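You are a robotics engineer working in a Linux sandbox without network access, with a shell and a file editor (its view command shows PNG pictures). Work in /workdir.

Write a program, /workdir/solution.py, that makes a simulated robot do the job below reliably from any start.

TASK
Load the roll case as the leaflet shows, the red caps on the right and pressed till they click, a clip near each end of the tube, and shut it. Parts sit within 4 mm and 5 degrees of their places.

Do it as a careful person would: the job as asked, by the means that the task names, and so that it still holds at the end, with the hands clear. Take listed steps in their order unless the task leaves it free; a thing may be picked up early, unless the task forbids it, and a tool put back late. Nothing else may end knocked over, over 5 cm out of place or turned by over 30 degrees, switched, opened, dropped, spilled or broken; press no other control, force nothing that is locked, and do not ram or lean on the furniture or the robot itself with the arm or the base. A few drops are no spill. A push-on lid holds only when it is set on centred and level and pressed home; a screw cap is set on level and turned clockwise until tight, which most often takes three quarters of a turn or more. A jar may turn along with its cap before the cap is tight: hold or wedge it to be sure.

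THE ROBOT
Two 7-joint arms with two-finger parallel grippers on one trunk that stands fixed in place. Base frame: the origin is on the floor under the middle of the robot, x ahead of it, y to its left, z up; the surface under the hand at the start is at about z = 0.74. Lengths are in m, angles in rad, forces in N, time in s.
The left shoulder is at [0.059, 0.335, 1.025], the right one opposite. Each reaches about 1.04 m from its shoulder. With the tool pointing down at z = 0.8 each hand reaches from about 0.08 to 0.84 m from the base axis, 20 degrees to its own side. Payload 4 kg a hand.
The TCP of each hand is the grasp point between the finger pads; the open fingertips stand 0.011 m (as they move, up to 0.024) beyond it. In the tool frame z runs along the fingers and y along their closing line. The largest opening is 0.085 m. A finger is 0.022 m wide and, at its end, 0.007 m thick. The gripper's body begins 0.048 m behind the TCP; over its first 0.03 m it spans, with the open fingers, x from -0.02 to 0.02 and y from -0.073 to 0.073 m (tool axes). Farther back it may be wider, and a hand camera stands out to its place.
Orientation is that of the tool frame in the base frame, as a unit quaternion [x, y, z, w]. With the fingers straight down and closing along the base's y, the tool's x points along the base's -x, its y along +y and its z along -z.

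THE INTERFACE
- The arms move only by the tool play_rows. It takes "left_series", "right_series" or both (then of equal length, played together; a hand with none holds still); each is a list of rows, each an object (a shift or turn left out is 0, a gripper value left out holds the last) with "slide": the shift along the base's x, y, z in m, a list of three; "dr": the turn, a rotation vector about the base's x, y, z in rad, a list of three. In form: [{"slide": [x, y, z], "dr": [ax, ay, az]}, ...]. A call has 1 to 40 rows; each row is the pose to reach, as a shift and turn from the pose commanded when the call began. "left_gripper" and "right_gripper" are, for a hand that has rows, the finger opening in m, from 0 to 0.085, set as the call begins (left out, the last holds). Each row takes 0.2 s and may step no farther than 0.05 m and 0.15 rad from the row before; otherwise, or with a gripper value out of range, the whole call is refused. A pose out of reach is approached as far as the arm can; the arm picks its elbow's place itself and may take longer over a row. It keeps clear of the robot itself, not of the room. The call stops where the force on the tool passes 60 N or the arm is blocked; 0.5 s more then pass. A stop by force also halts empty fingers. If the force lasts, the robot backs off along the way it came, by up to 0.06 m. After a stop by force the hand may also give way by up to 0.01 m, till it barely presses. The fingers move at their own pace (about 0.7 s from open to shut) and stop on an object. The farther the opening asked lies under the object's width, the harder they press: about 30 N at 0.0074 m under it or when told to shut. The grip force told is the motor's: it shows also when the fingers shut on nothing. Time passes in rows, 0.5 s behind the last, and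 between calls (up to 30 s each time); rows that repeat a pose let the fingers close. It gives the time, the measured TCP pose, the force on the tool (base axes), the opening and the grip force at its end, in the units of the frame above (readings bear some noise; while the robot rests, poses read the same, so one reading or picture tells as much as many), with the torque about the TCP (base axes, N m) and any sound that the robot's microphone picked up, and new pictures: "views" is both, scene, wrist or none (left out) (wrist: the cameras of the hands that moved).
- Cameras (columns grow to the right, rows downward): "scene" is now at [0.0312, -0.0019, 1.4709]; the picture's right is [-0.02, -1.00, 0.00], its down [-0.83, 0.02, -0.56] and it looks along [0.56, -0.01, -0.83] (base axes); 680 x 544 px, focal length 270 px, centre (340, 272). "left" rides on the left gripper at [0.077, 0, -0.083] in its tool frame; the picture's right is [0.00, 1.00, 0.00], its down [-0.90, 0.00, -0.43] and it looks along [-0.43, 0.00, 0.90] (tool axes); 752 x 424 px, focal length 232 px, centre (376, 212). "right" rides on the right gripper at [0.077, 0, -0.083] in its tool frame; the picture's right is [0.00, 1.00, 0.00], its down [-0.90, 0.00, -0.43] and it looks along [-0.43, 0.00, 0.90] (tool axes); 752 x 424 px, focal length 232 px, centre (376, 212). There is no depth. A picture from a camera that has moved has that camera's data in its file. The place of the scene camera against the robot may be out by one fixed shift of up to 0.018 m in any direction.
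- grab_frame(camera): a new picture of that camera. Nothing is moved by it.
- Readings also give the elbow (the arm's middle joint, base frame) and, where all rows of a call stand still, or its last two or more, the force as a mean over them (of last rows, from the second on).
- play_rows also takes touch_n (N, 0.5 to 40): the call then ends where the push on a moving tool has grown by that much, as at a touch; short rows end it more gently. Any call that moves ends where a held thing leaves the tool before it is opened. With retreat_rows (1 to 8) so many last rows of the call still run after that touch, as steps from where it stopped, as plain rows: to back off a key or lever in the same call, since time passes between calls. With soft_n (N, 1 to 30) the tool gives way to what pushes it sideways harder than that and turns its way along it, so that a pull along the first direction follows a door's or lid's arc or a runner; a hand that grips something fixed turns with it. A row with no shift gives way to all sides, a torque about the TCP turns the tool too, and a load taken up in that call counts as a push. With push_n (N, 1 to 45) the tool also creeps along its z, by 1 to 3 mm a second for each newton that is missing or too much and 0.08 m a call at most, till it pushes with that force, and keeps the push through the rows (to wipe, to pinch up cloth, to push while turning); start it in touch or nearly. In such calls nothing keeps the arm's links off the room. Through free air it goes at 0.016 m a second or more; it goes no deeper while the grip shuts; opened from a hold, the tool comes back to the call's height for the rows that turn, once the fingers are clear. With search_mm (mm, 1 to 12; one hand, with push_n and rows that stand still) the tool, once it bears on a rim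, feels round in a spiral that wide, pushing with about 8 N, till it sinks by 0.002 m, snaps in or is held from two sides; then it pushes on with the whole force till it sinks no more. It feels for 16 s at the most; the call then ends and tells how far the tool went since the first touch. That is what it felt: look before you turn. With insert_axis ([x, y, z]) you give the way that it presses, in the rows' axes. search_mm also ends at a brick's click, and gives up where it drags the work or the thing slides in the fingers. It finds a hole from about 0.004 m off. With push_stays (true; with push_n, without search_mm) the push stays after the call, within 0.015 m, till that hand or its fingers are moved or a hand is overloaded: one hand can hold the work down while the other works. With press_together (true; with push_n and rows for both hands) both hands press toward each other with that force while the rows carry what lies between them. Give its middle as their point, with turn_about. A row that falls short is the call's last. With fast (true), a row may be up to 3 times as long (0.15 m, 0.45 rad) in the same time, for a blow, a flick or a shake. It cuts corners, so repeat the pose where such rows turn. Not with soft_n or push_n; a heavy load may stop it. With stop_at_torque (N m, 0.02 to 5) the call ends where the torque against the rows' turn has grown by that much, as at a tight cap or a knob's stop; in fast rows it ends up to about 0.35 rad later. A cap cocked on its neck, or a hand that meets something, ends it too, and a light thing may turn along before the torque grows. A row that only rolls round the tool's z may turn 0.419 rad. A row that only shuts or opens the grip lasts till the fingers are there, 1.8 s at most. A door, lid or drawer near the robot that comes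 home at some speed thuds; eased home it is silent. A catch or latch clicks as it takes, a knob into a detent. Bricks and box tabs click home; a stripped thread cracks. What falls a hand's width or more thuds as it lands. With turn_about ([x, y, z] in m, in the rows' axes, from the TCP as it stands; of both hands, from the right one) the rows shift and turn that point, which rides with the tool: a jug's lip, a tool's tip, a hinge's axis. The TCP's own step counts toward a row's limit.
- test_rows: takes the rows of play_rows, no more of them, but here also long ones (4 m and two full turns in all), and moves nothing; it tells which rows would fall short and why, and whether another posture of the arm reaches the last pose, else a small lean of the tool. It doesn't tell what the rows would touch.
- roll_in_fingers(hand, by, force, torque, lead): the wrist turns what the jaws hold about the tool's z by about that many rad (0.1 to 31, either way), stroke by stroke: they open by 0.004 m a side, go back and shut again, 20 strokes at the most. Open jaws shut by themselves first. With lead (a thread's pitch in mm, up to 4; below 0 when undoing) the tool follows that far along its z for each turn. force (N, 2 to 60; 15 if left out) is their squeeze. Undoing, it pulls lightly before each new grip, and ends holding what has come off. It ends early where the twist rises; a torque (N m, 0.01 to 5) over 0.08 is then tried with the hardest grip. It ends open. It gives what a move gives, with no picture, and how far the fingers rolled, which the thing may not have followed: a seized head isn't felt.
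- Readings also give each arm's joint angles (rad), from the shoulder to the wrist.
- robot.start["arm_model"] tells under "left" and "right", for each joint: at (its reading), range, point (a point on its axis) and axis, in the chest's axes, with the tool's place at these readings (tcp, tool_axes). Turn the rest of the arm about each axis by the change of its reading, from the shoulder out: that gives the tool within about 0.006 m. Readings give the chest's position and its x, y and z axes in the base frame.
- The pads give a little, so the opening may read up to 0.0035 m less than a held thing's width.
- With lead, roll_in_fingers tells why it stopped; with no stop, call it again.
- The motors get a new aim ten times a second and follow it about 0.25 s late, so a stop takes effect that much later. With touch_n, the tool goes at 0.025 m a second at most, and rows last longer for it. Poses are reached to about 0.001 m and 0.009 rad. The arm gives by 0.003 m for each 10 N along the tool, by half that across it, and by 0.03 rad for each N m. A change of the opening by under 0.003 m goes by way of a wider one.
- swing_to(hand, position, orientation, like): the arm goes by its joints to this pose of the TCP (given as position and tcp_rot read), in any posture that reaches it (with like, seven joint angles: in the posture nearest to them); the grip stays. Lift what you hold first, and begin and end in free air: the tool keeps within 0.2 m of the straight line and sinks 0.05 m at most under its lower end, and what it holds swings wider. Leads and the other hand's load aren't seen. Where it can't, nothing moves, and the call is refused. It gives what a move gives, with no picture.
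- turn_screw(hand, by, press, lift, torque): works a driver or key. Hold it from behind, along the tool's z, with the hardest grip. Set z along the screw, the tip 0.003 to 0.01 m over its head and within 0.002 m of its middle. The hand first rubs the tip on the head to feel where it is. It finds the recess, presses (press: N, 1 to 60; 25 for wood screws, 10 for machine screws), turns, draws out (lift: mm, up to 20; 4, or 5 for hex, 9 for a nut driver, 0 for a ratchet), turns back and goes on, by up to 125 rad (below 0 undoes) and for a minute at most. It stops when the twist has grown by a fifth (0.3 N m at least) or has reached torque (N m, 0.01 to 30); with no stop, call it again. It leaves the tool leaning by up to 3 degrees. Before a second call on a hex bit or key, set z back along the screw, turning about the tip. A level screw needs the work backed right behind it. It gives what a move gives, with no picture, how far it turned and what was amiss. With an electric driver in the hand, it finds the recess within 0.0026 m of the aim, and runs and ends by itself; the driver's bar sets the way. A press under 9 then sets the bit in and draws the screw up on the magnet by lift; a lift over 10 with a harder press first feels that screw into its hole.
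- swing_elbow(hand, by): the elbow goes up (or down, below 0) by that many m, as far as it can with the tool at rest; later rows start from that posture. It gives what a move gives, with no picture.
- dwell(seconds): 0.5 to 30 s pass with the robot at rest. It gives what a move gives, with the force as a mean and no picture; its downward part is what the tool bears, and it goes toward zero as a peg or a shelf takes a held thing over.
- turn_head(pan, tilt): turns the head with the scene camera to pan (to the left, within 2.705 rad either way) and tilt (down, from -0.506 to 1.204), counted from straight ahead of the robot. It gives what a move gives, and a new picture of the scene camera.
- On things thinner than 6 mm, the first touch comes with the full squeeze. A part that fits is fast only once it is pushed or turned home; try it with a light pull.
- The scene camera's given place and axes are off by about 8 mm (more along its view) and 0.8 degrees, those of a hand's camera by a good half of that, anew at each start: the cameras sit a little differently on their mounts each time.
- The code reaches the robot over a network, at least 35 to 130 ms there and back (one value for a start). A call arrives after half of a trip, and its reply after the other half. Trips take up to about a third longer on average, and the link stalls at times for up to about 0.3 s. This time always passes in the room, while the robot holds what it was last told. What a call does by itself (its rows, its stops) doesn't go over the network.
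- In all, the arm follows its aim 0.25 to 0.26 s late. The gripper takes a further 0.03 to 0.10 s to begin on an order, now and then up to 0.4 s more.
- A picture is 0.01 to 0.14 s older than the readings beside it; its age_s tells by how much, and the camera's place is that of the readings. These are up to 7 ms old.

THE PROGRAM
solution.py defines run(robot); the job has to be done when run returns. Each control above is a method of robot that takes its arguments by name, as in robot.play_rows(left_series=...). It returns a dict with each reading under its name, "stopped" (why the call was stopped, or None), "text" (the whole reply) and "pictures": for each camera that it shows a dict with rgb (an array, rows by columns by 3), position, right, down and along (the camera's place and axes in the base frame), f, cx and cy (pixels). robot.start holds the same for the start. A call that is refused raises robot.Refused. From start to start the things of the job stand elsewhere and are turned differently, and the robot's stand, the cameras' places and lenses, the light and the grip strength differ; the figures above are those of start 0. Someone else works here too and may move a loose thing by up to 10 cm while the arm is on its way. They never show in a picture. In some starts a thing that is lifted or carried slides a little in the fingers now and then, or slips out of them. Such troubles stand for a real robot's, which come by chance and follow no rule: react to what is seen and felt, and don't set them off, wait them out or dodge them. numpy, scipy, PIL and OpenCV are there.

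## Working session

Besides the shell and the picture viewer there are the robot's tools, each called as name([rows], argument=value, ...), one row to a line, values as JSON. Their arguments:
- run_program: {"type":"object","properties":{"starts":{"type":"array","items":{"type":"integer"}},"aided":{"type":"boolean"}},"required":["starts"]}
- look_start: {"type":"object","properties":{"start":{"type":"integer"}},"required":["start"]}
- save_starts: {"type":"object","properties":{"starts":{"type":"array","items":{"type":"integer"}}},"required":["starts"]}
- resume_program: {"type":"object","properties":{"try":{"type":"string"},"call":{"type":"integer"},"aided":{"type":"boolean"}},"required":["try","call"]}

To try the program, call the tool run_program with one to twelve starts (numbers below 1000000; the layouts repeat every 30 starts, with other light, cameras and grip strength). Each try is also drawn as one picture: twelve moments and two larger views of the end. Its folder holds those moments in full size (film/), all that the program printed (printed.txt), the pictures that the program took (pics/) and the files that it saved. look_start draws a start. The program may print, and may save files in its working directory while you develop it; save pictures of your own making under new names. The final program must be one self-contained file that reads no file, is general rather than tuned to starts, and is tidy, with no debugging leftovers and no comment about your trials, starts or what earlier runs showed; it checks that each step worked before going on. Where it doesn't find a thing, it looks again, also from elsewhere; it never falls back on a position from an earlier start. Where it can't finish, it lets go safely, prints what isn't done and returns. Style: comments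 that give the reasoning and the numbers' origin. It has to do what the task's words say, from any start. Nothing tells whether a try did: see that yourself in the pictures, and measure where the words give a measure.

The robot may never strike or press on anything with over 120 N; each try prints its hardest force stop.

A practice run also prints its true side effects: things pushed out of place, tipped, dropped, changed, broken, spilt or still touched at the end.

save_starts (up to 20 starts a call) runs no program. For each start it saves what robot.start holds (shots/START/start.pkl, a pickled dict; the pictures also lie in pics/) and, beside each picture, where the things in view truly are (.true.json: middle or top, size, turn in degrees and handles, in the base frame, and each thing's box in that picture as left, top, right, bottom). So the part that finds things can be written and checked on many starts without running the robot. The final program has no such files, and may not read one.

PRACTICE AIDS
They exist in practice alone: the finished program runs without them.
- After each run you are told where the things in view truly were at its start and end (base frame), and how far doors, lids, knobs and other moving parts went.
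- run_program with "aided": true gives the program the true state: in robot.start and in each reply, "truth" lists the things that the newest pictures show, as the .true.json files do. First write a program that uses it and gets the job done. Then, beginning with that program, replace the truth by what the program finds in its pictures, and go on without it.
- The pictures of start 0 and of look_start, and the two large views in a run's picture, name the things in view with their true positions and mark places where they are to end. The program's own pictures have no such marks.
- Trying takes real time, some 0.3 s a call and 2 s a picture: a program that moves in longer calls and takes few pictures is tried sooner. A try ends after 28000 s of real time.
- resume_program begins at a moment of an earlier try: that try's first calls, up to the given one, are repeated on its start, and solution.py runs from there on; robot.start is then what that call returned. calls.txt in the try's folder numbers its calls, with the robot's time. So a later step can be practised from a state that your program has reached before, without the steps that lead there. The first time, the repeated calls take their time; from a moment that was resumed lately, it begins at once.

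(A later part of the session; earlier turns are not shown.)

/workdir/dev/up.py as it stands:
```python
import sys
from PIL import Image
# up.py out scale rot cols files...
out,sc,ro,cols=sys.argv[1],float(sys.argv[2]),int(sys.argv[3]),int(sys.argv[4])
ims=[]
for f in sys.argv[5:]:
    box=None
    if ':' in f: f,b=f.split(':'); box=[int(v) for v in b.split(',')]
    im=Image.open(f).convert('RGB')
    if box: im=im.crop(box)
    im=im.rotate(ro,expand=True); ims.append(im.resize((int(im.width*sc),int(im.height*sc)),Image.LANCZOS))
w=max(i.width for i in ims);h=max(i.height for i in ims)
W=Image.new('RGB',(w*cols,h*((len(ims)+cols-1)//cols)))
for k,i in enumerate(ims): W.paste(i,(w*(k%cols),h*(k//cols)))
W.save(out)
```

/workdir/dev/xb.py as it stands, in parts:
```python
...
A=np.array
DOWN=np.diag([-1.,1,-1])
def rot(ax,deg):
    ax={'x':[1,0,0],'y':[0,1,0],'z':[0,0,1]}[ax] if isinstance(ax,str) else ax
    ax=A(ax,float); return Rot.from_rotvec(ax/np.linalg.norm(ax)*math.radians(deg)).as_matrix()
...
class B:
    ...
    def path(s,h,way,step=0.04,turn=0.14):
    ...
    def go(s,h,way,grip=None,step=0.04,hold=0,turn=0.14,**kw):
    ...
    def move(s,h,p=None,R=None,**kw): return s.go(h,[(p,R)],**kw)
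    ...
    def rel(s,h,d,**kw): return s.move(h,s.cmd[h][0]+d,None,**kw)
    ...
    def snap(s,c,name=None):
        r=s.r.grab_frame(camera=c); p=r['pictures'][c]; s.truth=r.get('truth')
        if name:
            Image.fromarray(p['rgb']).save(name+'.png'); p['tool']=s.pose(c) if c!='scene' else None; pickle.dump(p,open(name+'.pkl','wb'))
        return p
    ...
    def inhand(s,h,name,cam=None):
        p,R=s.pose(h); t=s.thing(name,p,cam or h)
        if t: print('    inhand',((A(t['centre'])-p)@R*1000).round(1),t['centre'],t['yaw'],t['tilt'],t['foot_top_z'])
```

View /workdir/dev/a.png

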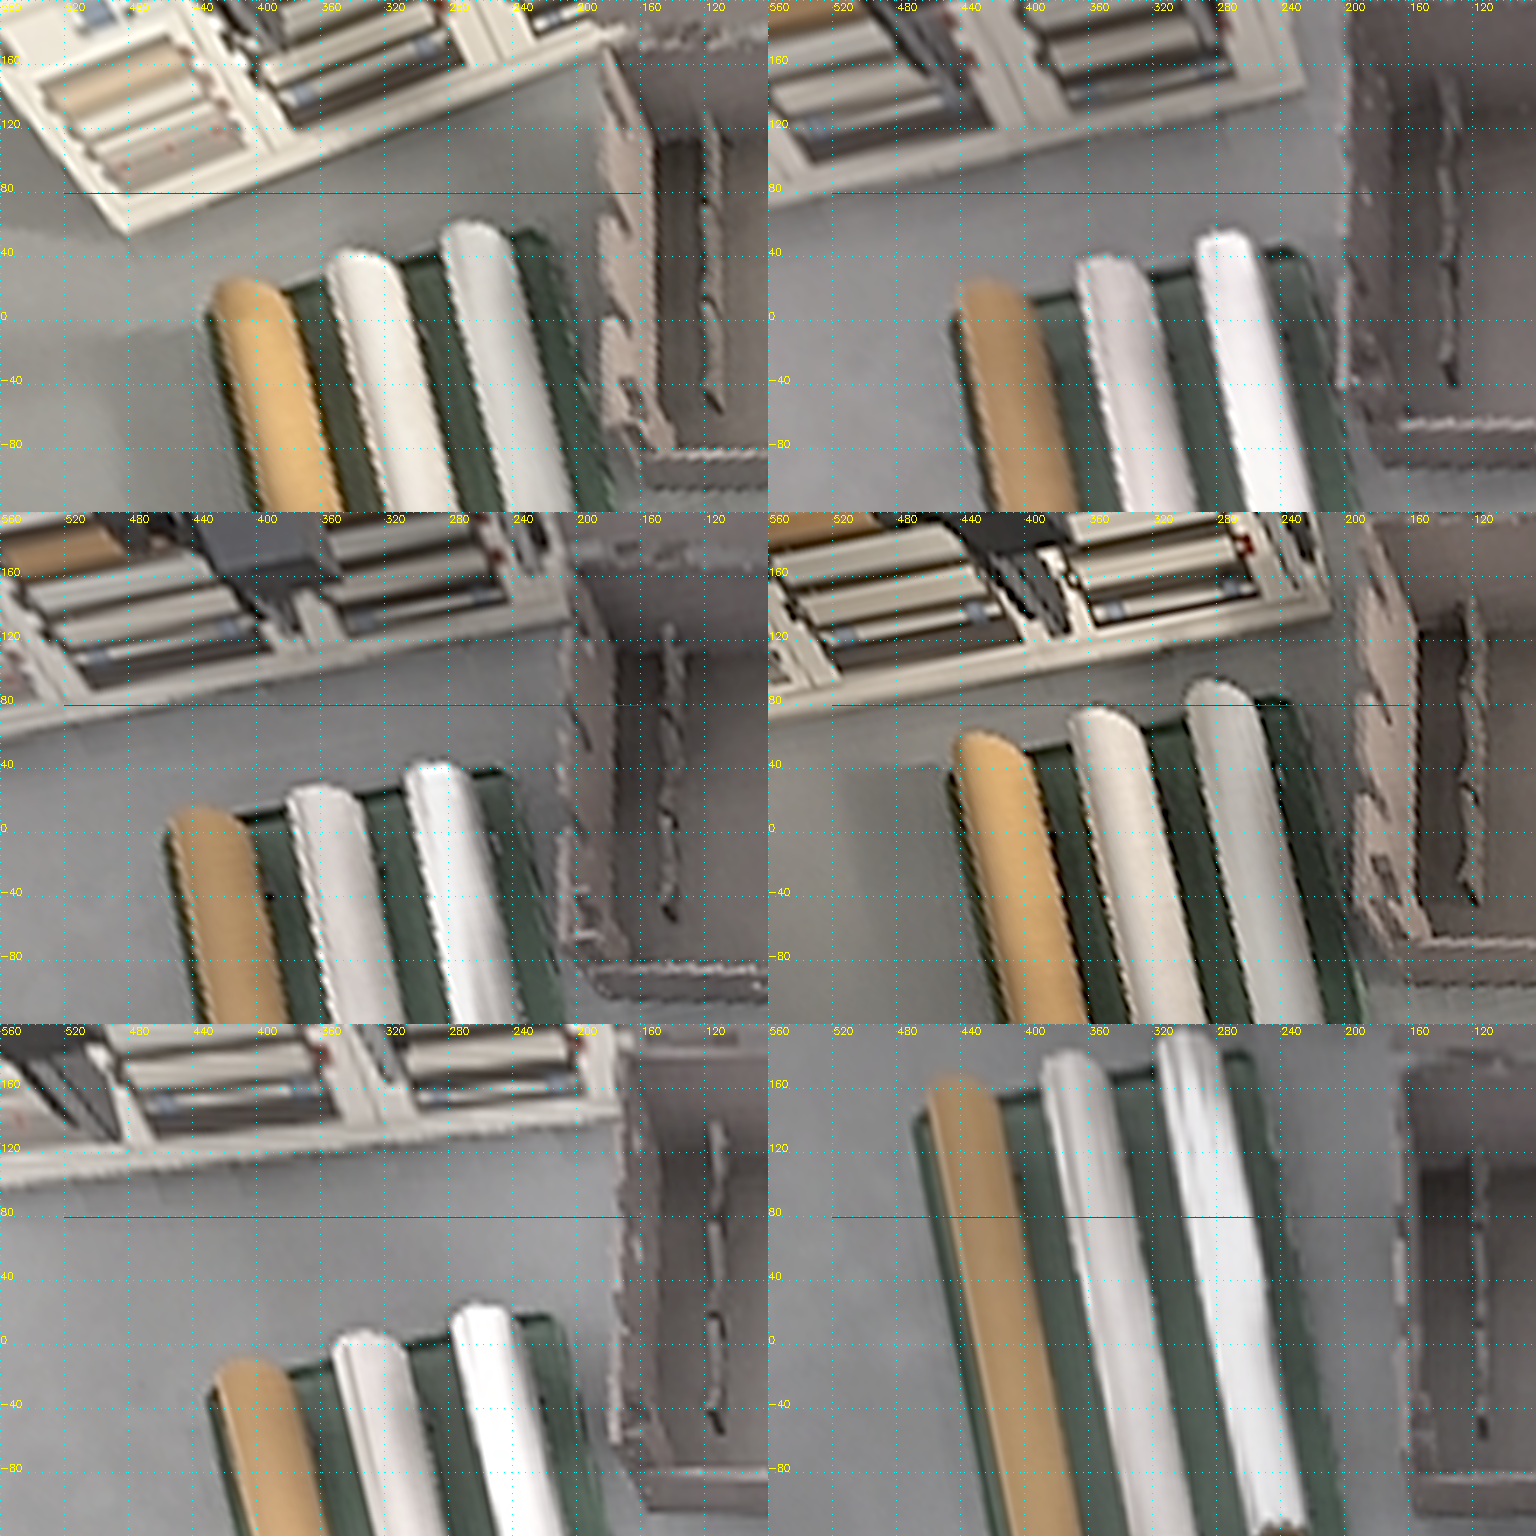

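```bash
cd /workdir; ls runs/004_start0/*.png | tr '\n' ' '; cd runs/004_start0; python - <<'EOF'
from PIL import Image, ImageDraw
import glob
fs=sorted(f for f in glob.glob('*.png') if f!='film.png')
W=Image.new('RGB',(376*4,212*((len(fs)+3)//4)))
for k,f in enumerate(fs):
    im=Image.open(f).resize((376,212)); ImageDraw.Draw(im).text((3,3),f,fill='yellow'); W.paste(im,(376*(k%4),212*(k//4)))
W.save('/workdir/dev/a.png')
EOF
```

```text
runs/004_start0/case0.png runs/004_start0/case1.png runs/004_start0/case2.png runs/004_start0/film.png runs/004_start0/fit0.png runs/004_start0/fit1.png runs/004_start0/fit2.png runs/004_start0/leaf0.png runs/004_start0/leaf1.png runs/004_start0/leaf2.png runs/004_start0/leaf3.png runs/004_start0/leaf4.png runs/004_start0/ro0.png runs/004_start0/ro1.png runs/004_start0/scene.png runs/004_start0/sp0.png runs/004_start0/sp1.png runs/004_start0/sp2.png 
```

View /workdir/dev/a.png

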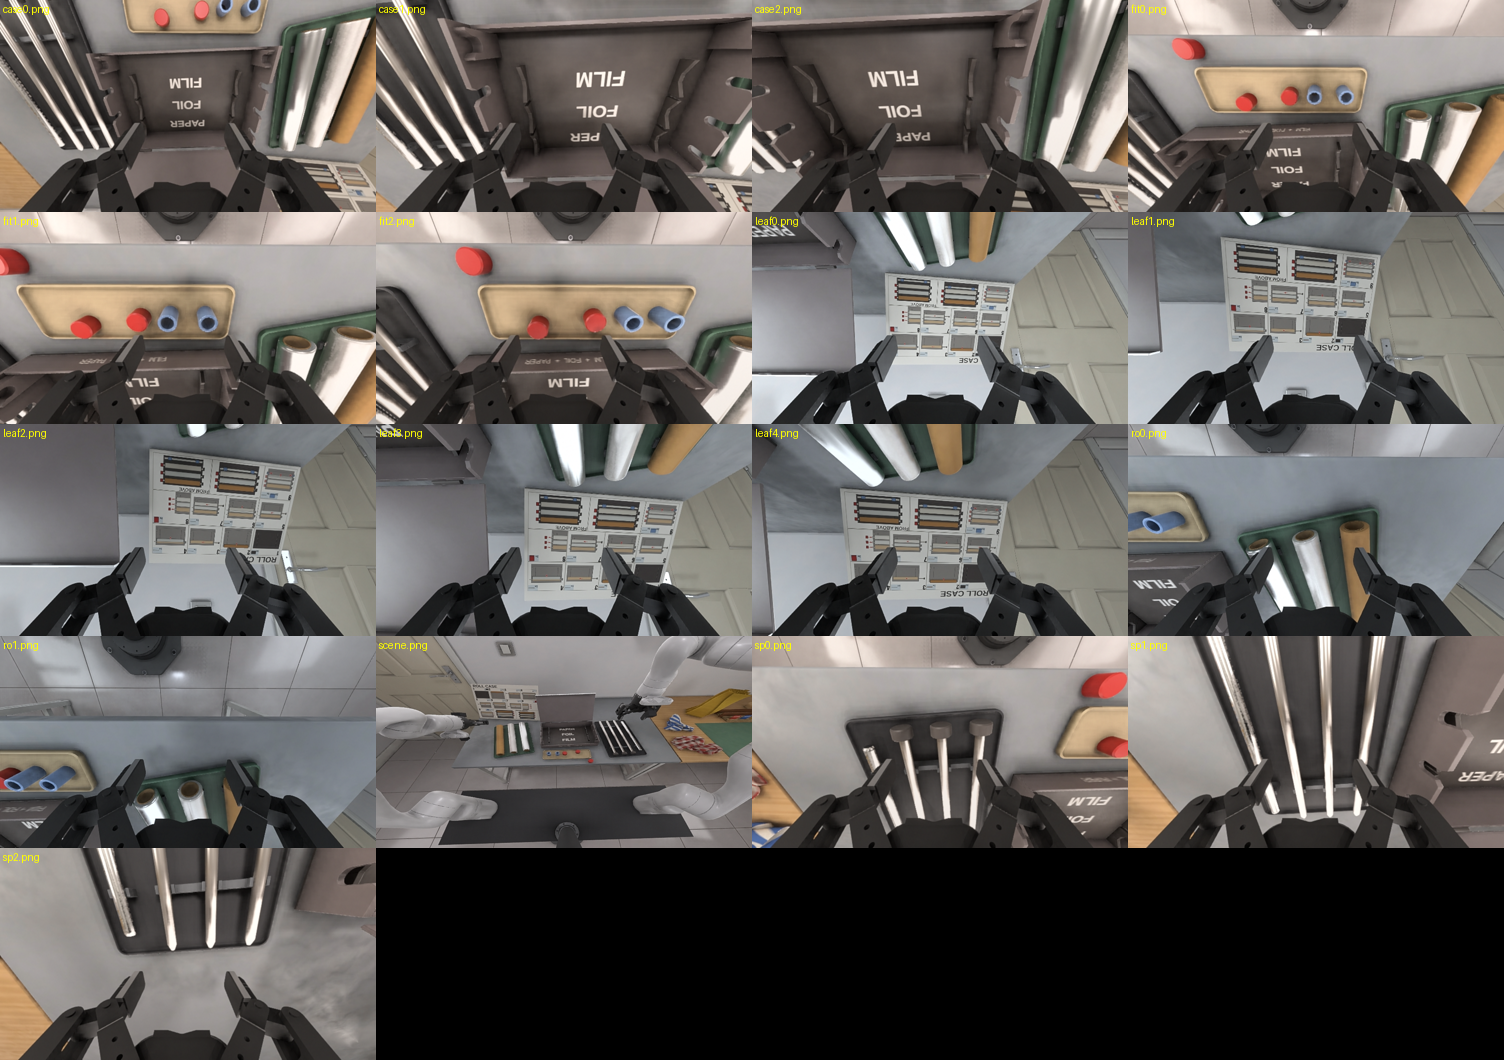

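```bash
cd /workdir; cat > solution.py <<'EOF'
import sys; sys.path.insert(0,'/workdir/dev')
from xb import *
def run(robot):
    b=B(robot)
    C=A([0.582,-0.036,0.74]); Y=rot('z',2.15)
    def at(x,y,z): return C+Y@A([x,y,z])/1000
    def st(cam='scene',name=None):
        b.snap(cam,name)
        for t in b.truth:
            if t['name'] in('parchment roll','roll case') or t['name']=='roll spindle' and t['centre'][1]>-0.2 or t['name']=='spindle cap' and t['centre'][2]>0.76: print('      ',t['name'],((A(t['centre'])-C)@Y*1000).round(1),t['yaw'],t['tilt'])
    def pose(s,zw,th,lean=25,x=79,L=326.5,d=0.015):
        t=math.radians(th); u=A([0,-math.cos(t),-math.sin(t)])
        tip=A([x,162,zw])+u*s; g=tip-u*L
        R=Y@rot('x',th)@rot('y',-lean)@rot('z',90)@DOWN
        return at(*g)-R[:,2]*d,R
    b.go('left',[pose(-8,58,6)]);
    b.go('right',[([0.45,-0.2,1.0],rot('z',-90)@DOWN),(at(20,60,130),rot('y',-20)@rot('z',-90)@DOWN)]); st('right','t0')
    G=Y@rot('y',-52)@rot('z',-90)@DOWN
    b.at('right',at(78,-35,36),G,0.08,grip=0.046)
    b.at('right',at(78,-35,36),G,0.016,step=0.01,touch_n=4)
    b.move('right',grip=0.0)
    b.at('right',at(79,-35,55),G,0.016,step=0.01); st('right','a3')
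    for s in (10,30,80,140,220,306):
        th=min(6,math.degrees(7/s))
        r=b.go('left',[pose(s,58,th)],touch_n=8,step=0.02); st('right')
        if r['stopped']: return
    b.move('left',grip=0.03); st('right','j0')
    b.rel('left',[0,0,0.04])
    R=Y@rot('y',-25)@rot('z',90)@DOWN
    b.at('left',at(79,232,90),R,0.018,grip=0.008)
    b.at('left',at(79,232,49),R,0.018); st('left','j1')
    b.at('left',at(79,162+12+11+3,49),R,0.018,touch_n=8,step=0.01); st('left','j2')
    b.at('right',at(79,-35,37.5),G,0.016,step=0.005); st('right','j3')
    b.at('left',at(79,162+12+11-3,44),R,0.018,touch_n=3,step=0.005); st('left','j4')
    b.move('right',grip=0.046); b.rel('right',-G[:,2]*0.08); st('right','j6')
    # cap
    al=28; R=rot('y',-al)@DOWN; c=A([0.344,-0.142,0.753])
    b.go('right',[(c+[0,0,0.2],R)],grip=0.045)
    b.at('right',c,R,0.07); st('right','c0')
    b.at('right',c,R,0.0174,step=0.01,touch_n=4); st('right','c1')
    b.move('right',grip=0.0); b.rel('right',[0,0,0.12]); b.inhand('right','spindle cap'); st('right','c2')
    P=Y@rot('x',90-al)@rot('z',-90)@DOWN
    b.go('right',[(at(-100,-230,160),Y@rot('z',-90)@DOWN),(at(79,-215,120),P)])
    b.at('right',at(79,-182-13-6,44),P,0.0174,step=0.02); st('right','c3')
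    for y in range(-194,-170,2):
        r=b.at('right',at(79,y,44),P,0.0174,hold=2); print('   L',r['left_ft_force'],r['left_position']); st('right',f'd{-y}')
        if 'click' in r['text'] or abs(r['right_ft_force'][1])>35: break
EOF
```

```text
(no output)
```

resume_program(try="010_start0", call=34, aided=true)

```text
start 0: the program ran to its end; ended at 137 s after 71 calls; force stops 0; side effects: wd spindle0 is still touched; picture: runs/013_start0/film.png
truly, at the start (base frame, m): roll case middle [0.582, -0.036, 0.774], turned -88.0 degrees; clear film roll middle [0.57, 0.298, 0.762], turned -78.0 degrees; aluminium foil roll middle [0.585, 0.23, 0.762], turned -78.0 degrees; parchment roll middle [0.555, 0.367, 0.763], turned -78.0 degrees; roll spindle middle [0.559, -0.266, 0.764], turned -86.0 degrees; roll spindle middle [0.563, -0.314, 0.764], turned -86.0 degrees; roll spindle middle [0.567, -0.362, 0.764], turned -86.0 degrees; guide tube middle [0.571, -0.41, 0.764], turned -86.0 degrees; guide clip middle [0.405, 0.076, 0.759], turned -90.0 degrees; guide clip middle [0.405, 0.03, 0.759], turned -90.0 degrees; spindle cap middle [0.41, -0.009, 0.754], turned -163.0 degrees; spindle cap middle [0.421, -0.081, 0.754], turned 11.0 degrees; spindle cap middle [0.344, -0.142, 0.75], turned 175.0 degrees; roll case lid middle [0.74, -0.03, 0.917], turned to 112.0 degrees (shut 0.0, open 112.0); roll tray middle [0.57, 0.298, 0.745], turned -78.0 degrees; spindle tray middle [0.565, -0.337, 0.752], turned -86.0 degrees
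truly, at the end (base frame, m): roll case middle [0.582, -0.036, 0.774], turned -88.0 degrees; clear film roll middle [0.57, 0.298, 0.762], turned -78.0 degrees; aluminium foil roll middle [0.585, 0.23, 0.762], turned -78.0 degrees; parchment roll middle [0.662, -0.027, 0.777], turned 2.0 degrees; roll spindle middle [0.661, -0.026, 0.784], turned -178.0 degrees; roll spindle middle [0.563, -0.314, 0.764], turned -86.0 degrees; roll spindle middle [0.567, -0.362, 0.764], turned -86.0 degrees; guide tube middle [0.571, -0.41, 0.764], turned -86.0 degrees; guide clip middle [0.405, 0.076, 0.759], turned -90.0 degrees; guide clip middle [0.405, 0.03, 0.759], turned -90.0 degrees; spindle cap middle [0.41, -0.009, 0.754], turned -163.0 degrees; spindle cap middle [0.421, -0.081, 0.754], turned 11.0 degrees; spindle cap middle [0.344, -0.142, 0.75], turned 175.0 degrees; spindle tray middle [0.565, -0.337, 0.752], turned -86.0 degrees; roll tray middle [0.57, 0.298, 0.745], turned -78.0 degrees; roll case lid middle [0.74, -0.03, 0.917], turned to 112.0 degrees (shut 0.0, open 112.0)
truly, parts that move: roll case lid turns from 0 (shut) to 112 (open) degrees: 112 at the start, 112 to 112 on the way, 112 at the end
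.0, 1.5, 1.4]
   L [1.1, 2.3, 0.0] [0.6436, 0.1533, 0.8059]
       roll case [ 0.  0. 34.] -88.0 0
       parchment roll [80.1  1.  37. ] 2.0 90
       roll spindle [79. -2. 44.] -178.0 90
r 128.3 [ 0.6684 -0.2323  0.7922] e [ 0.9 -2.9  2.3] 0.17 F [1.1, -3.8, 1.0] M [-0.01, 0.01, -0.01] g 0.0 20.2  J [-0.6, 1.9, -2.0, 1.0, 1.0, 1.5, 1.4]
   L [-0.1, 3.7, 0.1] [0.6436, 0.1533, 0.8059]
       roll case [ 0.  0. 34.] -88.0 0
       parchment roll [80.1  1.  37. ] 2.0 90
       roll spindle [79. -2. 44.] -178.0 90
r 129.7 [ 0.6683 -0.2303  0.7922] e [ 1.1 -3.9  2.3] 0.14 F [-0.6, -4.4, 0.9] M [-0.02, 0.01, 0.05] g 0.0 19.4  J [-0.6, 1.9, -2.0, 1.0, 1.0, 1.5, 1.4]
   L [-1.0, 4.2, -0.7] [0.6436, 0.1542, 0.8062]
       roll case [ 0.  0. 34.] -88.0 0
       parchment roll [80.1  2.  37. ] 2.0 90
       roll spindle [79. -1. 44.] -178.0 90
r 131.0 [ 0.6683 -0.2283  0.7922] e [ 1.1 -4.7  2.7] 0.14 F [0.8, -7.1, 1.9] M [-0.07, -0.01, -0.02] g 0.0 19.5  J [-0.6, 1.9, -2.0, 1.0, 1.0, 1.5, 1.4]
   L [-0.5, 5.0, 0.8] [0.6438, 0.1551, 0.8061]
       roll case [ 0.  0. 34.] -88.0 0
       parchment roll [80.2  3.  37. ] 2.0 90
       roll spindle [79.1  0.  44. ] -178.0 90
r 132.4 [ 0.6682 -0.2263  0.7922] e [ 0.6 -5.9  2.6] 0.14 F [1.2, -7.2, 2.4] M [-0.02, 0.0, -0.01] g 0.0 20.2  J [-0.6, 1.9, -2.0, 1.0, 1.0, 1.5, 1.4]
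   L [-0.8, 5.4, 0.2] [0.6438, 0.1558, 0.8059]
       roll case [ 0.  0. 34.] -88.0 0
       parchment roll [80.2  3.  37. ] 2.0 90
       roll spindle [79.1  0.  44. ] -178.0 90
r 133.8 [ 0.6681 -0.2243  0.7922] e [ 1.2 -6.6  2.6] 0.28 F [0.7, -8.4, 1.3] M [-0.02, -0.01, 0.0] g 0.0 20.3  J [-0.6, 1.9, -2.0, 1.0, 1.0, 1.5, 1.4]
   L [-1.0, 7.6, 0.7] [0.6437, 0.157, 0.8058]
       roll case [ 0.  0. 34.] -88.0 0
       parchment roll [80.2  5.  37. ] 2.0 90
       roll spindle [79.1  2.  44. ] -178.0 90
r 135.1 [ 0.668  -0.2223  0.7922] e [ 1.1 -7.6  2.8] 0.35 F [1.3, -10.2, 2.5] M [-0.02, -0.01, -0.03] g 0.0 20.2  J [-0.6, 1.9, -2.0, 1.0, 1.0, 1.5, 1.3]
   L [-1.3, 8.6, 0.7] [0.6437, 0.1576, 0.806]
       roll case [ 0.  0. 34.] -88.0 0
       parchment roll [80.3  6.  37. ] 2.0 90
       roll spindle [79.2  3.  44. ] -178.0 90
r 136.5 [ 0.668  -0.2203  0.7922] e [ 0.8 -5.1  2.7] 0.57 F [1.2, -16.6, 4.0] M [-0.02, -0.02, 0.0] g 0.0 19.9  J [-0.6, 1.9, -2.0, 1.0, 1.0, 1.4, 1.3]
   L [-1.2, 12.3, 2.6] [0.6437, 0.1621, 0.806]
       roll case [ 0.  0. 34.] -88.0 0
       parchment roll [80.3  6.  37. ] 2.0 90
       roll spindle [79.3  7.  44. ] -178.0 90
```

```bash
cd /workdir/runs/013_start0; cut -c1-150 printed.txt | grep -v "roll case" | head -95; python ../../dev/up.py ../../dev/a.png 0.66 0 3 t0.png j1.png j2.png c0.png c1.png c2.png c3.png d194.png d172.png
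```

```text
l 59.7 [0.6361 0.4596 0.8465] e [-0.2 -0.8  1.7] 0.35 F [0.3, 0.1, -0.9] M [0.09, 0.0, 0.01] g 0.0116 29.6  J [-0.1, 0.6, 0.2, 1.8, -0.3, 0.3, 2.1]
r 65.0 [0.5997 0.0247 0.87  ] e [-1.3 -1.3  1. ] 0.46 F [-0.6, -0.5, -0.3] M [-0.01, -0.03, 0.02] g 0.0851 0.1  J [0.3, 0.9, -0.7, 1.3, 0.9, 1.0, 0.3]
       parchment roll [78.1  0.1 36. ] 2.0 90
       roll spindle [ 78.1 348.3  82. ] 173.0 96
r 67.4 [ 0.5983 -0.0704  0.8253] e [ 0.1 -0.7  1.1] 0.4 F [0.2, -0.5, -0.8] M [0.01, -0.04, 0.0] g 0.0463 0.1  J [0.4, 0.8, -0.4, 2.1, 2.2, 0.9, -1.1]
r 70.6 [ 0.6487 -0.0685  0.7859] e [-0.9 -2.3 -0.3] 0.46 F [0.6, -0.2, -0.1] M [0.04, 0.01, 0.03] g 0.0457 0.1  J [0.4, 1.0, -0.4, 1.9, 2.3, 0.9, -1.0
r 71.7 [ 0.6487 -0.0685  0.7859] e [-0.7 -2.3  1. ] 0.41 F [-0.1, -0.6, 1.1] M [-0.07, 0.01, -0.03] g 0.0374 30.2  J [0.4, 1.0, -0.4, 1.9, 2.3, 0.9, -
r 72.7 [ 0.6497 -0.0685  0.8049] e [-1.4 -0.9  0.8] 0.32 F [-0.3, 0.7, -1.9] M [-0.07, -0.01, 0.0] g 0.0374 29.7  J [0.4, 0.9, -0.4, 1.9, 2.2, 0.8, -1
       parchment roll [78.1  2.1 55. ] 2.0 90
       roll spindle [ 78.1 348.3  81. ] 173.0 96
l 74.2 [0.6368 0.4417 0.8446] e [-1.7 -1.   1.8] 0.39 F [0.0, 0.5, -0.2] M [0.1, -0.03, 0.11] g 0.0116 29.9  J [-0.0, 0.6, 0.2, 1.8, -0.3, 0.3, 2.0]
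       parchment roll [78.1  2.1 55. ] 2.0 90
       roll spindle [ 77.4 329.3  80. ] 173.0 96
l 75.6 [0.6375 0.4219 0.8425] e [-1.9 -0.9  1.1] 0.39 F [0.4, 0.5, 0.3] M [0.1, -0.01, 0.12] g 0.0116 29.8  J [0.0, 0.6, 0.2, 1.8, -0.3, 0.3, 2.0]
       parchment roll [78.1  2.1 55. ] 2.0 90
       roll spindle [ 76.7 309.3  77. ] 173.0 96
l 78.2 [0.6394 0.3728 0.8331] e [-2.8 -1.   0.4] 0.25 F [1.3, -0.1, -0.3] M [0.06, -0.01, 0.13] g 0.0116 29.9  J [0.2, 0.7, 0.3, 1.8, -0.4, 0.2, 1.9]
       parchment roll [78.1  2.1 55. ] 2.0 90
       roll spindle [ 76.8 260.3  68. ] 174.0 95
l 81.2 [0.6416 0.3141 0.8209] e [-2.6 -0.1  1.3] 0.1 F [-0.3, 0.1, -0.3] M [0.0, 0.04, -0.01] g 0.0116 29.7  J [0.3, 0.7, 0.3, 1.8, -0.4, 0.2, 1.8]
       parchment roll [78.1  1.1 55. ] 2.0 90
       roll spindle [ 77.6 202.2  60. ] 176.0 94
l 85.1 [0.6446 0.2346 0.815 ] e [-2.2 -0.2  0.5] 0.28 F [1.8, 0.7, 1.0] M [-0.07, -0.03, 0.11] g 0.0116 29.6  J [0.5, 0.7, 0.4, 1.8, -0.4, 0.3, 1.7]
       parchment roll [79.1  2.  55. ] 2.0 90
       roll spindle [ 77.6 122.2  56. ] 178.0 93
l 89.1 [0.6478 0.1488 0.8121] e [-1.  -0.8  1.2] 0.45 F [3.3, 1.1, 0.3] M [0.01, -0.06, 0.13] g 0.0116 29.3  J [0.7, 0.8, 0.5, 1.7, -0.5, 0.4, 1.5]
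       parchment roll [78.1  2.1 55. ] 2.0 90
       roll spindle [78.4 35.1 55. ] 179.0 92
l 90.3 [0.6478 0.1488 0.8121] e [-2.2 -1.4  0.6] 0.39 F [0.1, 0.2, 0.0] M [-0.03, 0.0, 0.0] g 0.0303 0.1  J [0.7, 0.8, 0.5, 1.7, -0.5, 0.3, 1.5]
       parchment roll [78.1  2.1 54. ] 2.0 90
       roll spindle [79.3 34.  47. ] -177.0 90
l 91.5 [0.6478 0.1488 0.8521] e [-1.  -0.9  1.5] 0.49 F [0.1, -0.3, 0.1] M [0.01, -0.01, -0.01] g 0.0303 0.0  J [0.7, 0.7, 0.6, 1.7, -0.4, 0.4, 1.5]
l 92.6 [0.6446 0.1985 0.8463] e [-2.8 -0.8  1.9] 0.27 F [0.2, 0.7, 0.1] M [0.0, 0.0, 0.0] g 0.0072 0.1  J [0.6, 0.7, 0.5, 1.7, -0.4, 0.4, 1.6]
l 93.6 [0.6446 0.1985 0.8053] e [-4.  -1.7  1. ] 0.22 F [0.6, 0.4, 0.3] M [-0.02, 0.0, 0.0] g 0.0072 0.2  J [0.5, 0.8, 0.4, 1.8, -0.4, 0.3, 1.6]
       parchment roll [78.1  1.1 54. ] 2.0 90
       roll spindle [79.3 34.  47. ] -177.0 90
l 96.1 [0.6463 0.1545 0.8053] e [-2.6 -1.2  1.5] 0.22 F [-0.4, 1.7, 0.9] M [0.01, 0.02, -0.04] g 0.0072 0.1  J [0.7, 0.8, 0.5, 1.7, -0.5, 0.3, 1.6]
       parchment roll [79.1  1.  54. ] 2.0 90
       roll spindle [79. -2. 47.] -177.0 90
r 97.7 [ 0.6497 -0.0685  0.7874] e [-0.8 -0.9  1.4] 0.4 F [-0.7, 0.1, -0.9] M [0.09, 0.0, 0.04] g 0.0374 29.3  J [0.4, 1.0, -0.4, 1.9, 2.3, 0.9, -1.0]
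       parchment roll [79.1  2.  38. ] 2.0 90
       roll spindle [79. -2. 45.] -178.0 90
   ! ["stopped in row 2 (left hand): the force on the tool changed by as much as was asked; the commanded pose now lies on the row's line, as far alon
l 99.0 [0.6465 0.1486 0.8003] e [-2.7  4.7  4.4] 0.31 F [1.0, 3.5, -0.1] M [0.04, 0.0, 0.04] g 0.0072 0.0 STOP J [0.7, 0.8, 0.5, 1.7, -0.5, 0.3, 1.6]
       parchment roll [79.1  1.  37. ] 2.0 90
       roll spindle [79. -2. 44.] -178.0 90
r 100.1 [ 0.6497 -0.0685  0.7874] e [-0.6 -1.3  0.8] 0.32 F [-0.3, 0.1, -0.8] M [-0.01, 0.01, 0.02] g 0.046 0.1  J [0.4, 1.0, -0.4, 1.9, 2.3, 0.9, -1.
r 101.8 [ 0.5867 -0.0708  0.8366] e [-2.3 -1.7  1.7] 0.32 F [-0.9, -0.3, -0.1] M [0.02, 0.01, 0.01] g 0.046 0.0  J [0.4, 0.8, -0.4, 2.1, 2.2, 0.9, -1.
       parchment roll [80.1  1.  37. ] 2.0 90
       roll spindle [79. -2. 44.] -178.0 90
r 105.8 [ 0.344 -0.142  0.953] e [-1.  -2.4 -0.6] 0.51 F [0.4, 0.1, 0.4] M [-0.02, 0.02, 0.0] g 0.0452 0.2  J [0.5, 0.0, -0.5, 2.3, 0.7, 0.6, 1.6]
   ! ['right hand out of reach, approached as far as the arm can: row 4 (row 4: joint 4 at its end (1 is at the shoulder); short by 0.034 m and 0.0 ra
r 107.9 [ 0.3111 -0.142   0.8148] e [ 7.5 -1.2 31.9] 0.44 F [0.0, 0.2, -0.5] M [0.03, -0.02, -0.04] g 0.0452 0.0  J [0.5, 0.4, -0.7, 2.5, 1.6, 0.7, 0.
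       parchment roll [80.1  1.  37. ] 2.0 90
       roll spindle [79. -2. 44.] -178.0 90
   ! ['right hand out of reach, approached as far as the arm can: row 6 (row 6: joint 4 at its end (1 is at the shoulder); short by 0.01 m and 0.0 rad
r 110.9 [ 0.3358 -0.142   0.7684] e [-7.4  2.3 36.5] 0.34 F [-0.3, -0.3, -0.6] M [-0.01, 0.01, -0.01] g 0.0452 0.0  J [0.2, 1.2, -1.5, 2.5, 1.6, 1.7, 
       parchment roll [80.1  1.  37. ] 2.0 90
       roll spindle [79. -2. 44.] -178.0 90
r 112.3 [ 0.3284 -0.1397  0.8049] e [0.  0.  0.1] 0.16 F [-0.8, 0.5, -0.4] M [0.0, 0.02, -0.02] g 0.0 24.2  J [0.2, 1.2, -1.5, 2.5, 1.6, 1.7, 0.4]
r 113.5 [ 0.3284 -0.1397  0.9249] e [ 0.5 -1.9  0. ] 0.16 F [0.2, 0.5, -0.1] M [0.02, 0.0, 0.03] g 0.0 24.3  J [-0.0, 1.0, -1.9, 2.4, 1.3, 1.7, 0.8]
    inhand [ 6.840e+01 -1.000e-01  1.617e+02] [0.344, -0.142, 0.75] 175.0 0 [0.74, 0.76]
       parchment roll [80.1  1.  37. ] 2.0 90
       roll spindle [79. -2. 44.] -178.0 90
r 118.6 [ 0.669  -0.2479  0.86  ] e [0.5 0.5 0. ] 0.22 F [0.1, -0.2, -0.1] M [0.0, -0.01, 0.03] g 0.0 23.8  J [-0.6, 1.8, -2.0, 1.0, 1.0, 1.5, 1.3]
r 120.1 [ 0.6691 -0.2492  0.7922] e [-0.1 -0.4  0.7] 0.16 F [-0.1, 0.2, 0.3] M [-0.01, 0.03, -0.01] g 0.0 23.9  J [-0.6, 1.9, -2.0, 0.9, 1.0, 1.5, 1.4
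       parchment roll [80.1  1.  37. ] 2.0 90
       roll spindle [79. -2. 44.] -178.0 90
r 121.4 [ 0.6688 -0.2423  0.7922] e [0.8 0.3 1.2] 0.17 F [-0.4, 0.5, 0.9] M [0.01, -0.01, -0.02] g 0.0 24.3  J [-0.6, 1.9, -2.0, 0.9, 1.0, 1.5, 1.4]
   L [-0.6, 3.5, -0.3] [0.6435, 0.1533, 0.8059]
       parchment roll [80.1  1.  37. ] 2.0 90
       roll spindle [79. -2. 44.] -178.0 90
r 122.8 [ 0.6687 -0.2403  0.7922] e [0.7 0.2 0.9] 0.17 F [0.8, 0.2, 0.1] M [0.01, 0.0, 0.02] g 0.0 24.3  J [-0.6, 1.9, -2.0, 0.9, 1.0, 1.5, 1.4]
   L [0.1, 3.2, 0.9] [0.6435, 0.1533, 0.8059]
       parchment roll [80.1  1.  37. ] 2.0 90
       roll spindle [79. -2. 44.] -178.0 90
r 124.2 [ 0.6686 -0.2383  0.7922] e [-0.5 -0.8  1.2] 0.17 F [0.7, -1.1, -0.5] M [0.02, 0.01, 0.02] g 0.0 23.5  J [-0.6, 1.9, -2.0, 1.0, 1.0, 1.5, 1.4]
   L [0.6, 3.3, 0.2] [0.6435, 0.1533, 0.8059]
       parchment roll [80.1  1.  37. ] 2.0 90
       roll spindle [79. -2. 44.] -178.0 90
r 125.5 [ 0.6686 -0.2363  0.7922] e [ 0.  -0.6  1.2] 0.17 F [0.0, -0.2, -0.6] M [0.0, -0.02, -0.03] g 0.0 23.9  J [-0.6, 1.9, -2.0, 1.0, 1.0, 1.5, 1.4
   L [-1.0, 3.1, 0.9] [0.6435, 0.1533, 0.8059]
       parchment roll [80.1  1.  37. ] 2.0 90
       roll spindle [79. -2. 44.] -178.0 90
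r 126.9 [ 0.6685 -0.2343  0.7922] e [ 0.5 -1.3  1.8] 0.17 F [1.2, -1.8, 0.6] M [0.0, 0.01, -0.05] g 0.0 19.9  J [-0.6, 1.9, -2.0, 1.0, 1.0, 1.5, 1.4]
   L [1.1, 2.3, 0.0] [0.6436, 0.1533, 0.8059]
       parchment roll [80.1  1.  37. ] 2.0 90
       roll spindle [79. -2. 44.] -178.0 90
r 128.3 [ 0.6684 -0.2323  0.7922] e [ 0.9 -2.9  2.3] 0.17 F [1.1, -3.8, 1.0] M [-0.01, 0.01, -0.01] g 0.0 20.2  J [-0.6, 1.9, -2.0, 1.0, 1.0, 1.5, 1.4
   L [-0.1, 3.7, 0.1] [0.6436, 0.1533, 0.8059]
       parchment roll [80.1  1.  37. ] 2.0 90
       roll spindle [79. -2. 44.] -178.0 90
r 129.7 [ 0.6683 -0.2303  0.7922] e [ 1.1 -3.9  2.3] 0.14 F [-0.6, -4.4, 0.9] M [-0.02, 0.01, 0.05] g 0.0 19.4  J [-0.6, 1.9, -2.0, 1.0, 1.0, 1.5, 1.4
   L [-1.0, 4.2, -0.7] [0.6436, 0.1542, 0.8062]
       parchment roll [80.1  2.  37. ] 2.0 90
```

View /workdir/dev/a.png

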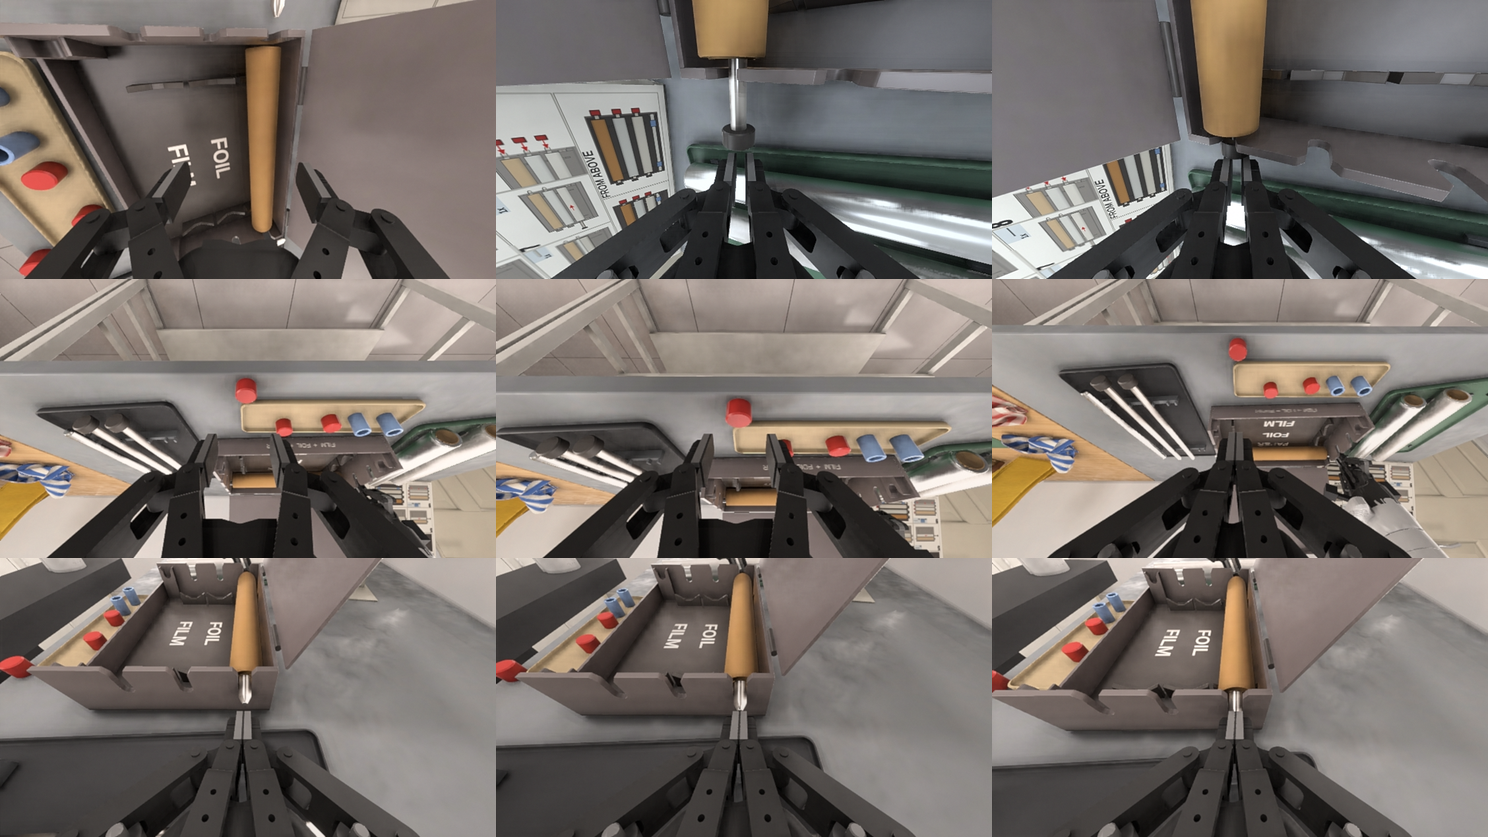

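```bash
cd /workdir; grep -n "10[0-9]\.[0-9] s" runs/013_start0/calls.txt; cat > solution.py <<'EOF'
import sys; sys.path.insert(0,'/workdir/dev')
from xb import *
def run(robot):
    b=B(robot)
    C=A([0.582,-0.036,0.74]); Y=rot('z',2.15)
    def at(x,y,z): return C+Y@A([x,y,z])/1000
    def st(cam='scene',name=None):
        b.snap(cam,name)
        for t in b.truth:
            if t['name'] in('parchment roll','roll case') or t['name']=='roll spindle' and t['centre'][1]>-0.2 or t['name']=='spindle cap' and t['centre'][2]>0.76: print('      ',t['name'],((A(t['centre'])-C)@Y*1000).round(1),t['yaw'],t['tilt'])
    # hand pictures
    b.go('right',[(at(-100,-40,150),Y@rot('z',-90)@DOWN),(at(-150,120,100),Y@rot('z',-50)@rot('x',70)@rot('z',-90)@DOWN)]); st('right','h0')
    b.go('right',[(at(-100,-40,150),Y@rot('z',-90)@DOWN),(at(20,20,110),Y@rot('x',70)@rot('z',-90)@DOWN)]); st('right','h1')
    al=28; R=rot('z',-80)@rot('y',-al)@DOWN; c=A([0.344,-0.142,0.753])
    b.go('right',[(at(-100,-40,190),Y@rot('z',-90)@DOWN),(c+[0,0,0.2],R)],grip=0.045)
    b.at('right',c,R,0.07); st('right','c0'); st('scene','s0')
    b.at('right',c,R,0.0174,step=0.01,touch_n=4); st('right','c1')
    b.move('right',grip=0.0); b.rel('right',[0,0,0.12]); b.inhand('right','spindle cap'); st('right','c2')
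    P=Y@rot('x',90-al)@rot('z',-90)@DOWN
    b.go('right',[(at(-100,-230,160),Y@rot('z',-90)@DOWN),(at(79,-215,120),P)])
    b.at('right',at(79,-182-13-6,44),P,0.0174,step=0.02); st('right','c3')
    y0=b.pose('left')[0]
    for y in range(-194,-150,3):
        r=b.at('right',at(79,y,44),P,0.0174,hold=2); print('   L',r['left_ft_force'],r['left_position']); st('right',f'd{-y}')
        if 'click' in r['text'] or abs(r['right_ft_force'][1])>35: break
        e=(y0-b.pose('left')[0])@Y[:,1]
        if e<-0.001: b.rel('left',Y[:,1]*e,hold=2)
    b.move('right',grip=0.045); b.rel('right',-P[:,2]*0.05); st('right','e0')
EOF
```

```text
67:67 100.1 s play_rows
68:68 101.8 s play_rows
69:69 101.9 s grab_frame
70:70 105.8 s play_rows
71:71 107.9 s play_rows
72:72 108.0 s grab_frame
```

resume_program(try="013_start0", call=69, aided=true)

```text
start 0: the program ran to its end; ended at 153 s after 48 calls; force stops 0; side effects: wd case is still touched; picture: runs/014_start0/film.png
truly, at the start (base frame, m): roll case middle [0.582, -0.036, 0.774], turned -88.0 degrees; clear film roll middle [0.57, 0.298, 0.762], turned -78.0 degrees; aluminium foil roll middle [0.585, 0.23, 0.762], turned -78.0 degrees; parchment roll middle [0.555, 0.367, 0.763], turned -78.0 degrees; roll spindle middle [0.559, -0.266, 0.764], turned -86.0 degrees; roll spindle middle [0.563, -0.314, 0.764], turned -86.0 degrees; roll spindle middle [0.567, -0.362, 0.764], turned -86.0 degrees; guide tube middle [0.571, -0.41, 0.764], turned -86.0 degrees; guide clip middle [0.405, 0.076, 0.759], turned -90.0 degrees; guide clip middle [0.405, 0.03, 0.759], turned -90.0 degrees; spindle cap middle [0.41, -0.009, 0.754], turned -163.0 degrees; spindle cap middle [0.421, -0.081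, 0.754], turned 11.0 degrees; spindle cap middle [0.344, -0.142, 0.75], turned 175.0 degrees; roll case lid middle [0.74, -0.03, 0.917], turned to 112.0 degrees (shut 0.0, open 112.0); roll tray middle [0.57, 0.298, 0.745], turned -78.0 degrees; spindle tray middle [0.565, -0.337, 0.752], turned -86.0 degrees
truly, at the end (base frame, m): roll case middle [0.579, -0.042, 0.774], turned -89.0 degrees; clear film roll middle [0.57, 0.298, 0.762], turned -78.0 degrees; aluminium foil roll middle [0.585, 0.23, 0.762], turned -78.0 degrees; parchment roll middle [0.658, -0.047, 0.776], turned 1.0 degrees; roll spindle middle [0.658, -0.043, 0.784], turned -179.0 degrees; roll spindle middle [0.563, -0.314, 0.764], turned -86.0 degrees; roll spindle middle [0.567, -0.362, 0.764], turned -86.0 degrees; guide tube middle [0.571, -0.41, 0.764], turned -86.0 degrees; guide clip middle [0.405, 0.076, 0.759], turned -90.0 degrees; guide clip middle [0.405, 0.03, 0.759], turned -90.0 degrees; spindle cap middle [0.41, -0.009, 0.754], turned -163.0 degrees; spindle cap middle [0.421, -0.081, 0.754], turned 11.0 degrees; spindle cap middle [0.661, -0.216, 0.784], turned -179.0 degrees; spindle tray middle [0.565, -0.337, 0.752], turned -86.0 degrees; roll tray middle [0.57, 0.298, 0.745], turned -78.0 degrees; roll case lid middle [0.737, -0.04, 0.917], turned to 112.0 degrees (shut 0.0, open 112.0)
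truly, parts that move: roll case lid turns from 0 (shut) to 112 (open) degrees: 112 at the start, 112 to 112 on the way, 112 at the end
 [-0.7, 1.6, -1.2, 1.0, 0.3, 1.2, 1.7]
   L [-0.8, 8.7, 1.0] [0.6442, 0.1559, 0.8063]
       roll case [ 0.  0. 34.] -88.0 0
       parchment roll [79. -2. 37.] 2.0 90
       roll spindle [79.1  1.  44. ] -178.0 90
       spindle cap [  79.6 -172.1   44. ] -178.0 90
l 144.0 [0.6442 0.1467 0.8055] e [-0.1  9.1  0.8] 0.81 F [-0.8, 11.6, 0.8] M [0.16, 0.01, 0.06] g 0.0073 0.3  J [0.7, 0.8, 0.5, 1.7, -0.4, 0.3, 1.5]
r 145.2 [ 0.6679 -0.2183  0.7922] e [  1.9 -10.    2.8] 1.16 F [-5.8, -31.4, 14.7] M [-0.09, 0.13, 0.1] g 0.0258 29.7  J [-0.7, 1.6, -1.2, 1.0, 0.3, 1.2, 1.7]
   L [-0.8, 12.6, 1.3] [0.644, 0.1566, 0.8063]
       roll case [ 0.  0. 34.] -88.0 0
       parchment roll [79.9 -3.  37. ] 3.0 90
       roll spindle [80.1  2.  44. ] -178.0 90
       spindle cap [  80.6 -171.1   44. ] -177.0 90
l 146.6 [0.6442 0.1524 0.8063] e [-0.2  4.4 -0.3] 0.3 F [-1.0, 16.0, 1.8] M [0.22, -0.02, 0.06] g 0.0073 0.0  J [0.7, 0.8, 0.5, 1.7, -0.4, 0.3, 1.5]
r 147.8 [ 0.6678 -0.2153  0.7922] e [ 3.1 -2.6 -0.8] 0.47 F [-1.7, -34.4, 12.4] M [0.02, 0.08, 0.31] g 0.0258 30.0  J [-0.6, 1.6, -1.2, 1.0, 0.2, 1.2, 1.7]
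   L [-1.8, 18.2, 1.4] [0.6443, 0.1587, 0.8059]
       roll case [ 1.1  2.  34. ] -87.0 0
       parchment roll [80. -2. 36.] 3.0 90
       roll spindle [80.2  4.  44. ] -177.0 90
       spindle cap [  81.7 -169.2   44. ] -177.0 90
l 149.2 [0.6444 0.1469 0.8063] e [-0.1 11.6 -0.3] 1.04 F [-3.4, 24.4, 2.3] M [0.33, 0.0, 0.11] g 0.0073 0.0  J [0.7, 0.8, 0.5, 1.7, -0.4, 0.3, 1.5]
r 150.3 [ 0.6677 -0.2123  0.7922] e [ 3.2 -5.6 -0.8] 0.39 F [-3.1, -37.9, 14.4] M [0.09, 0.11, 0.39] g 0.0258 30.4  J [-0.6, 1.6, -1.2, 1.0, 0.2, 1.2, 1.7]
   L [-3.4, 23.1, 2.0] [0.6443, 0.1586, 0.806]
       roll case [ 1.1  2.  34. ] -87.0 0
       parchment roll [79.9 -3.  36. ] 3.0 90
       roll spindle [80.2  4.  44. ] -177.0 90
       spindle cap [  81.7 -169.2   44. ] -177.0 90
r 151.7 [ 0.6677 -0.2123  0.7922] e [ 3.2 -0.2 -4.4] 0.47 F [-1.3, -32.0, 8.5] M [0.18, 0.19, -0.13] g 0.0502 14.2  J [-0.6, 1.6, -1.2, 1.0, 0.2, 1.2, 1.7]
   ! ['stopped in row 2 (right hand): the held thing left the tool; the commanded pose is now the measured one']
r 152.9 [ 0.6693 -0.2564  0.8156] e [ -1.   30.  -16.3] 1.04 F [7.0, -2.7, 2.1] M [0.14, 0.04, -0.04] g 0.0462 2.7 STOP J [-0.6, 1.6, -1.2, 1.0, 0.2, 1.2, 1.7]
       roll case [-3.2 -5.9 34. ] -89.0 0
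       parchment roll [ 75.5 -13.8  36. ] 1.0 90
       roll spindle [75.7 -9.8 44. ] -179.0 90
       spindle cap [  72.2 -182.8   44. ] -179.0 90
```

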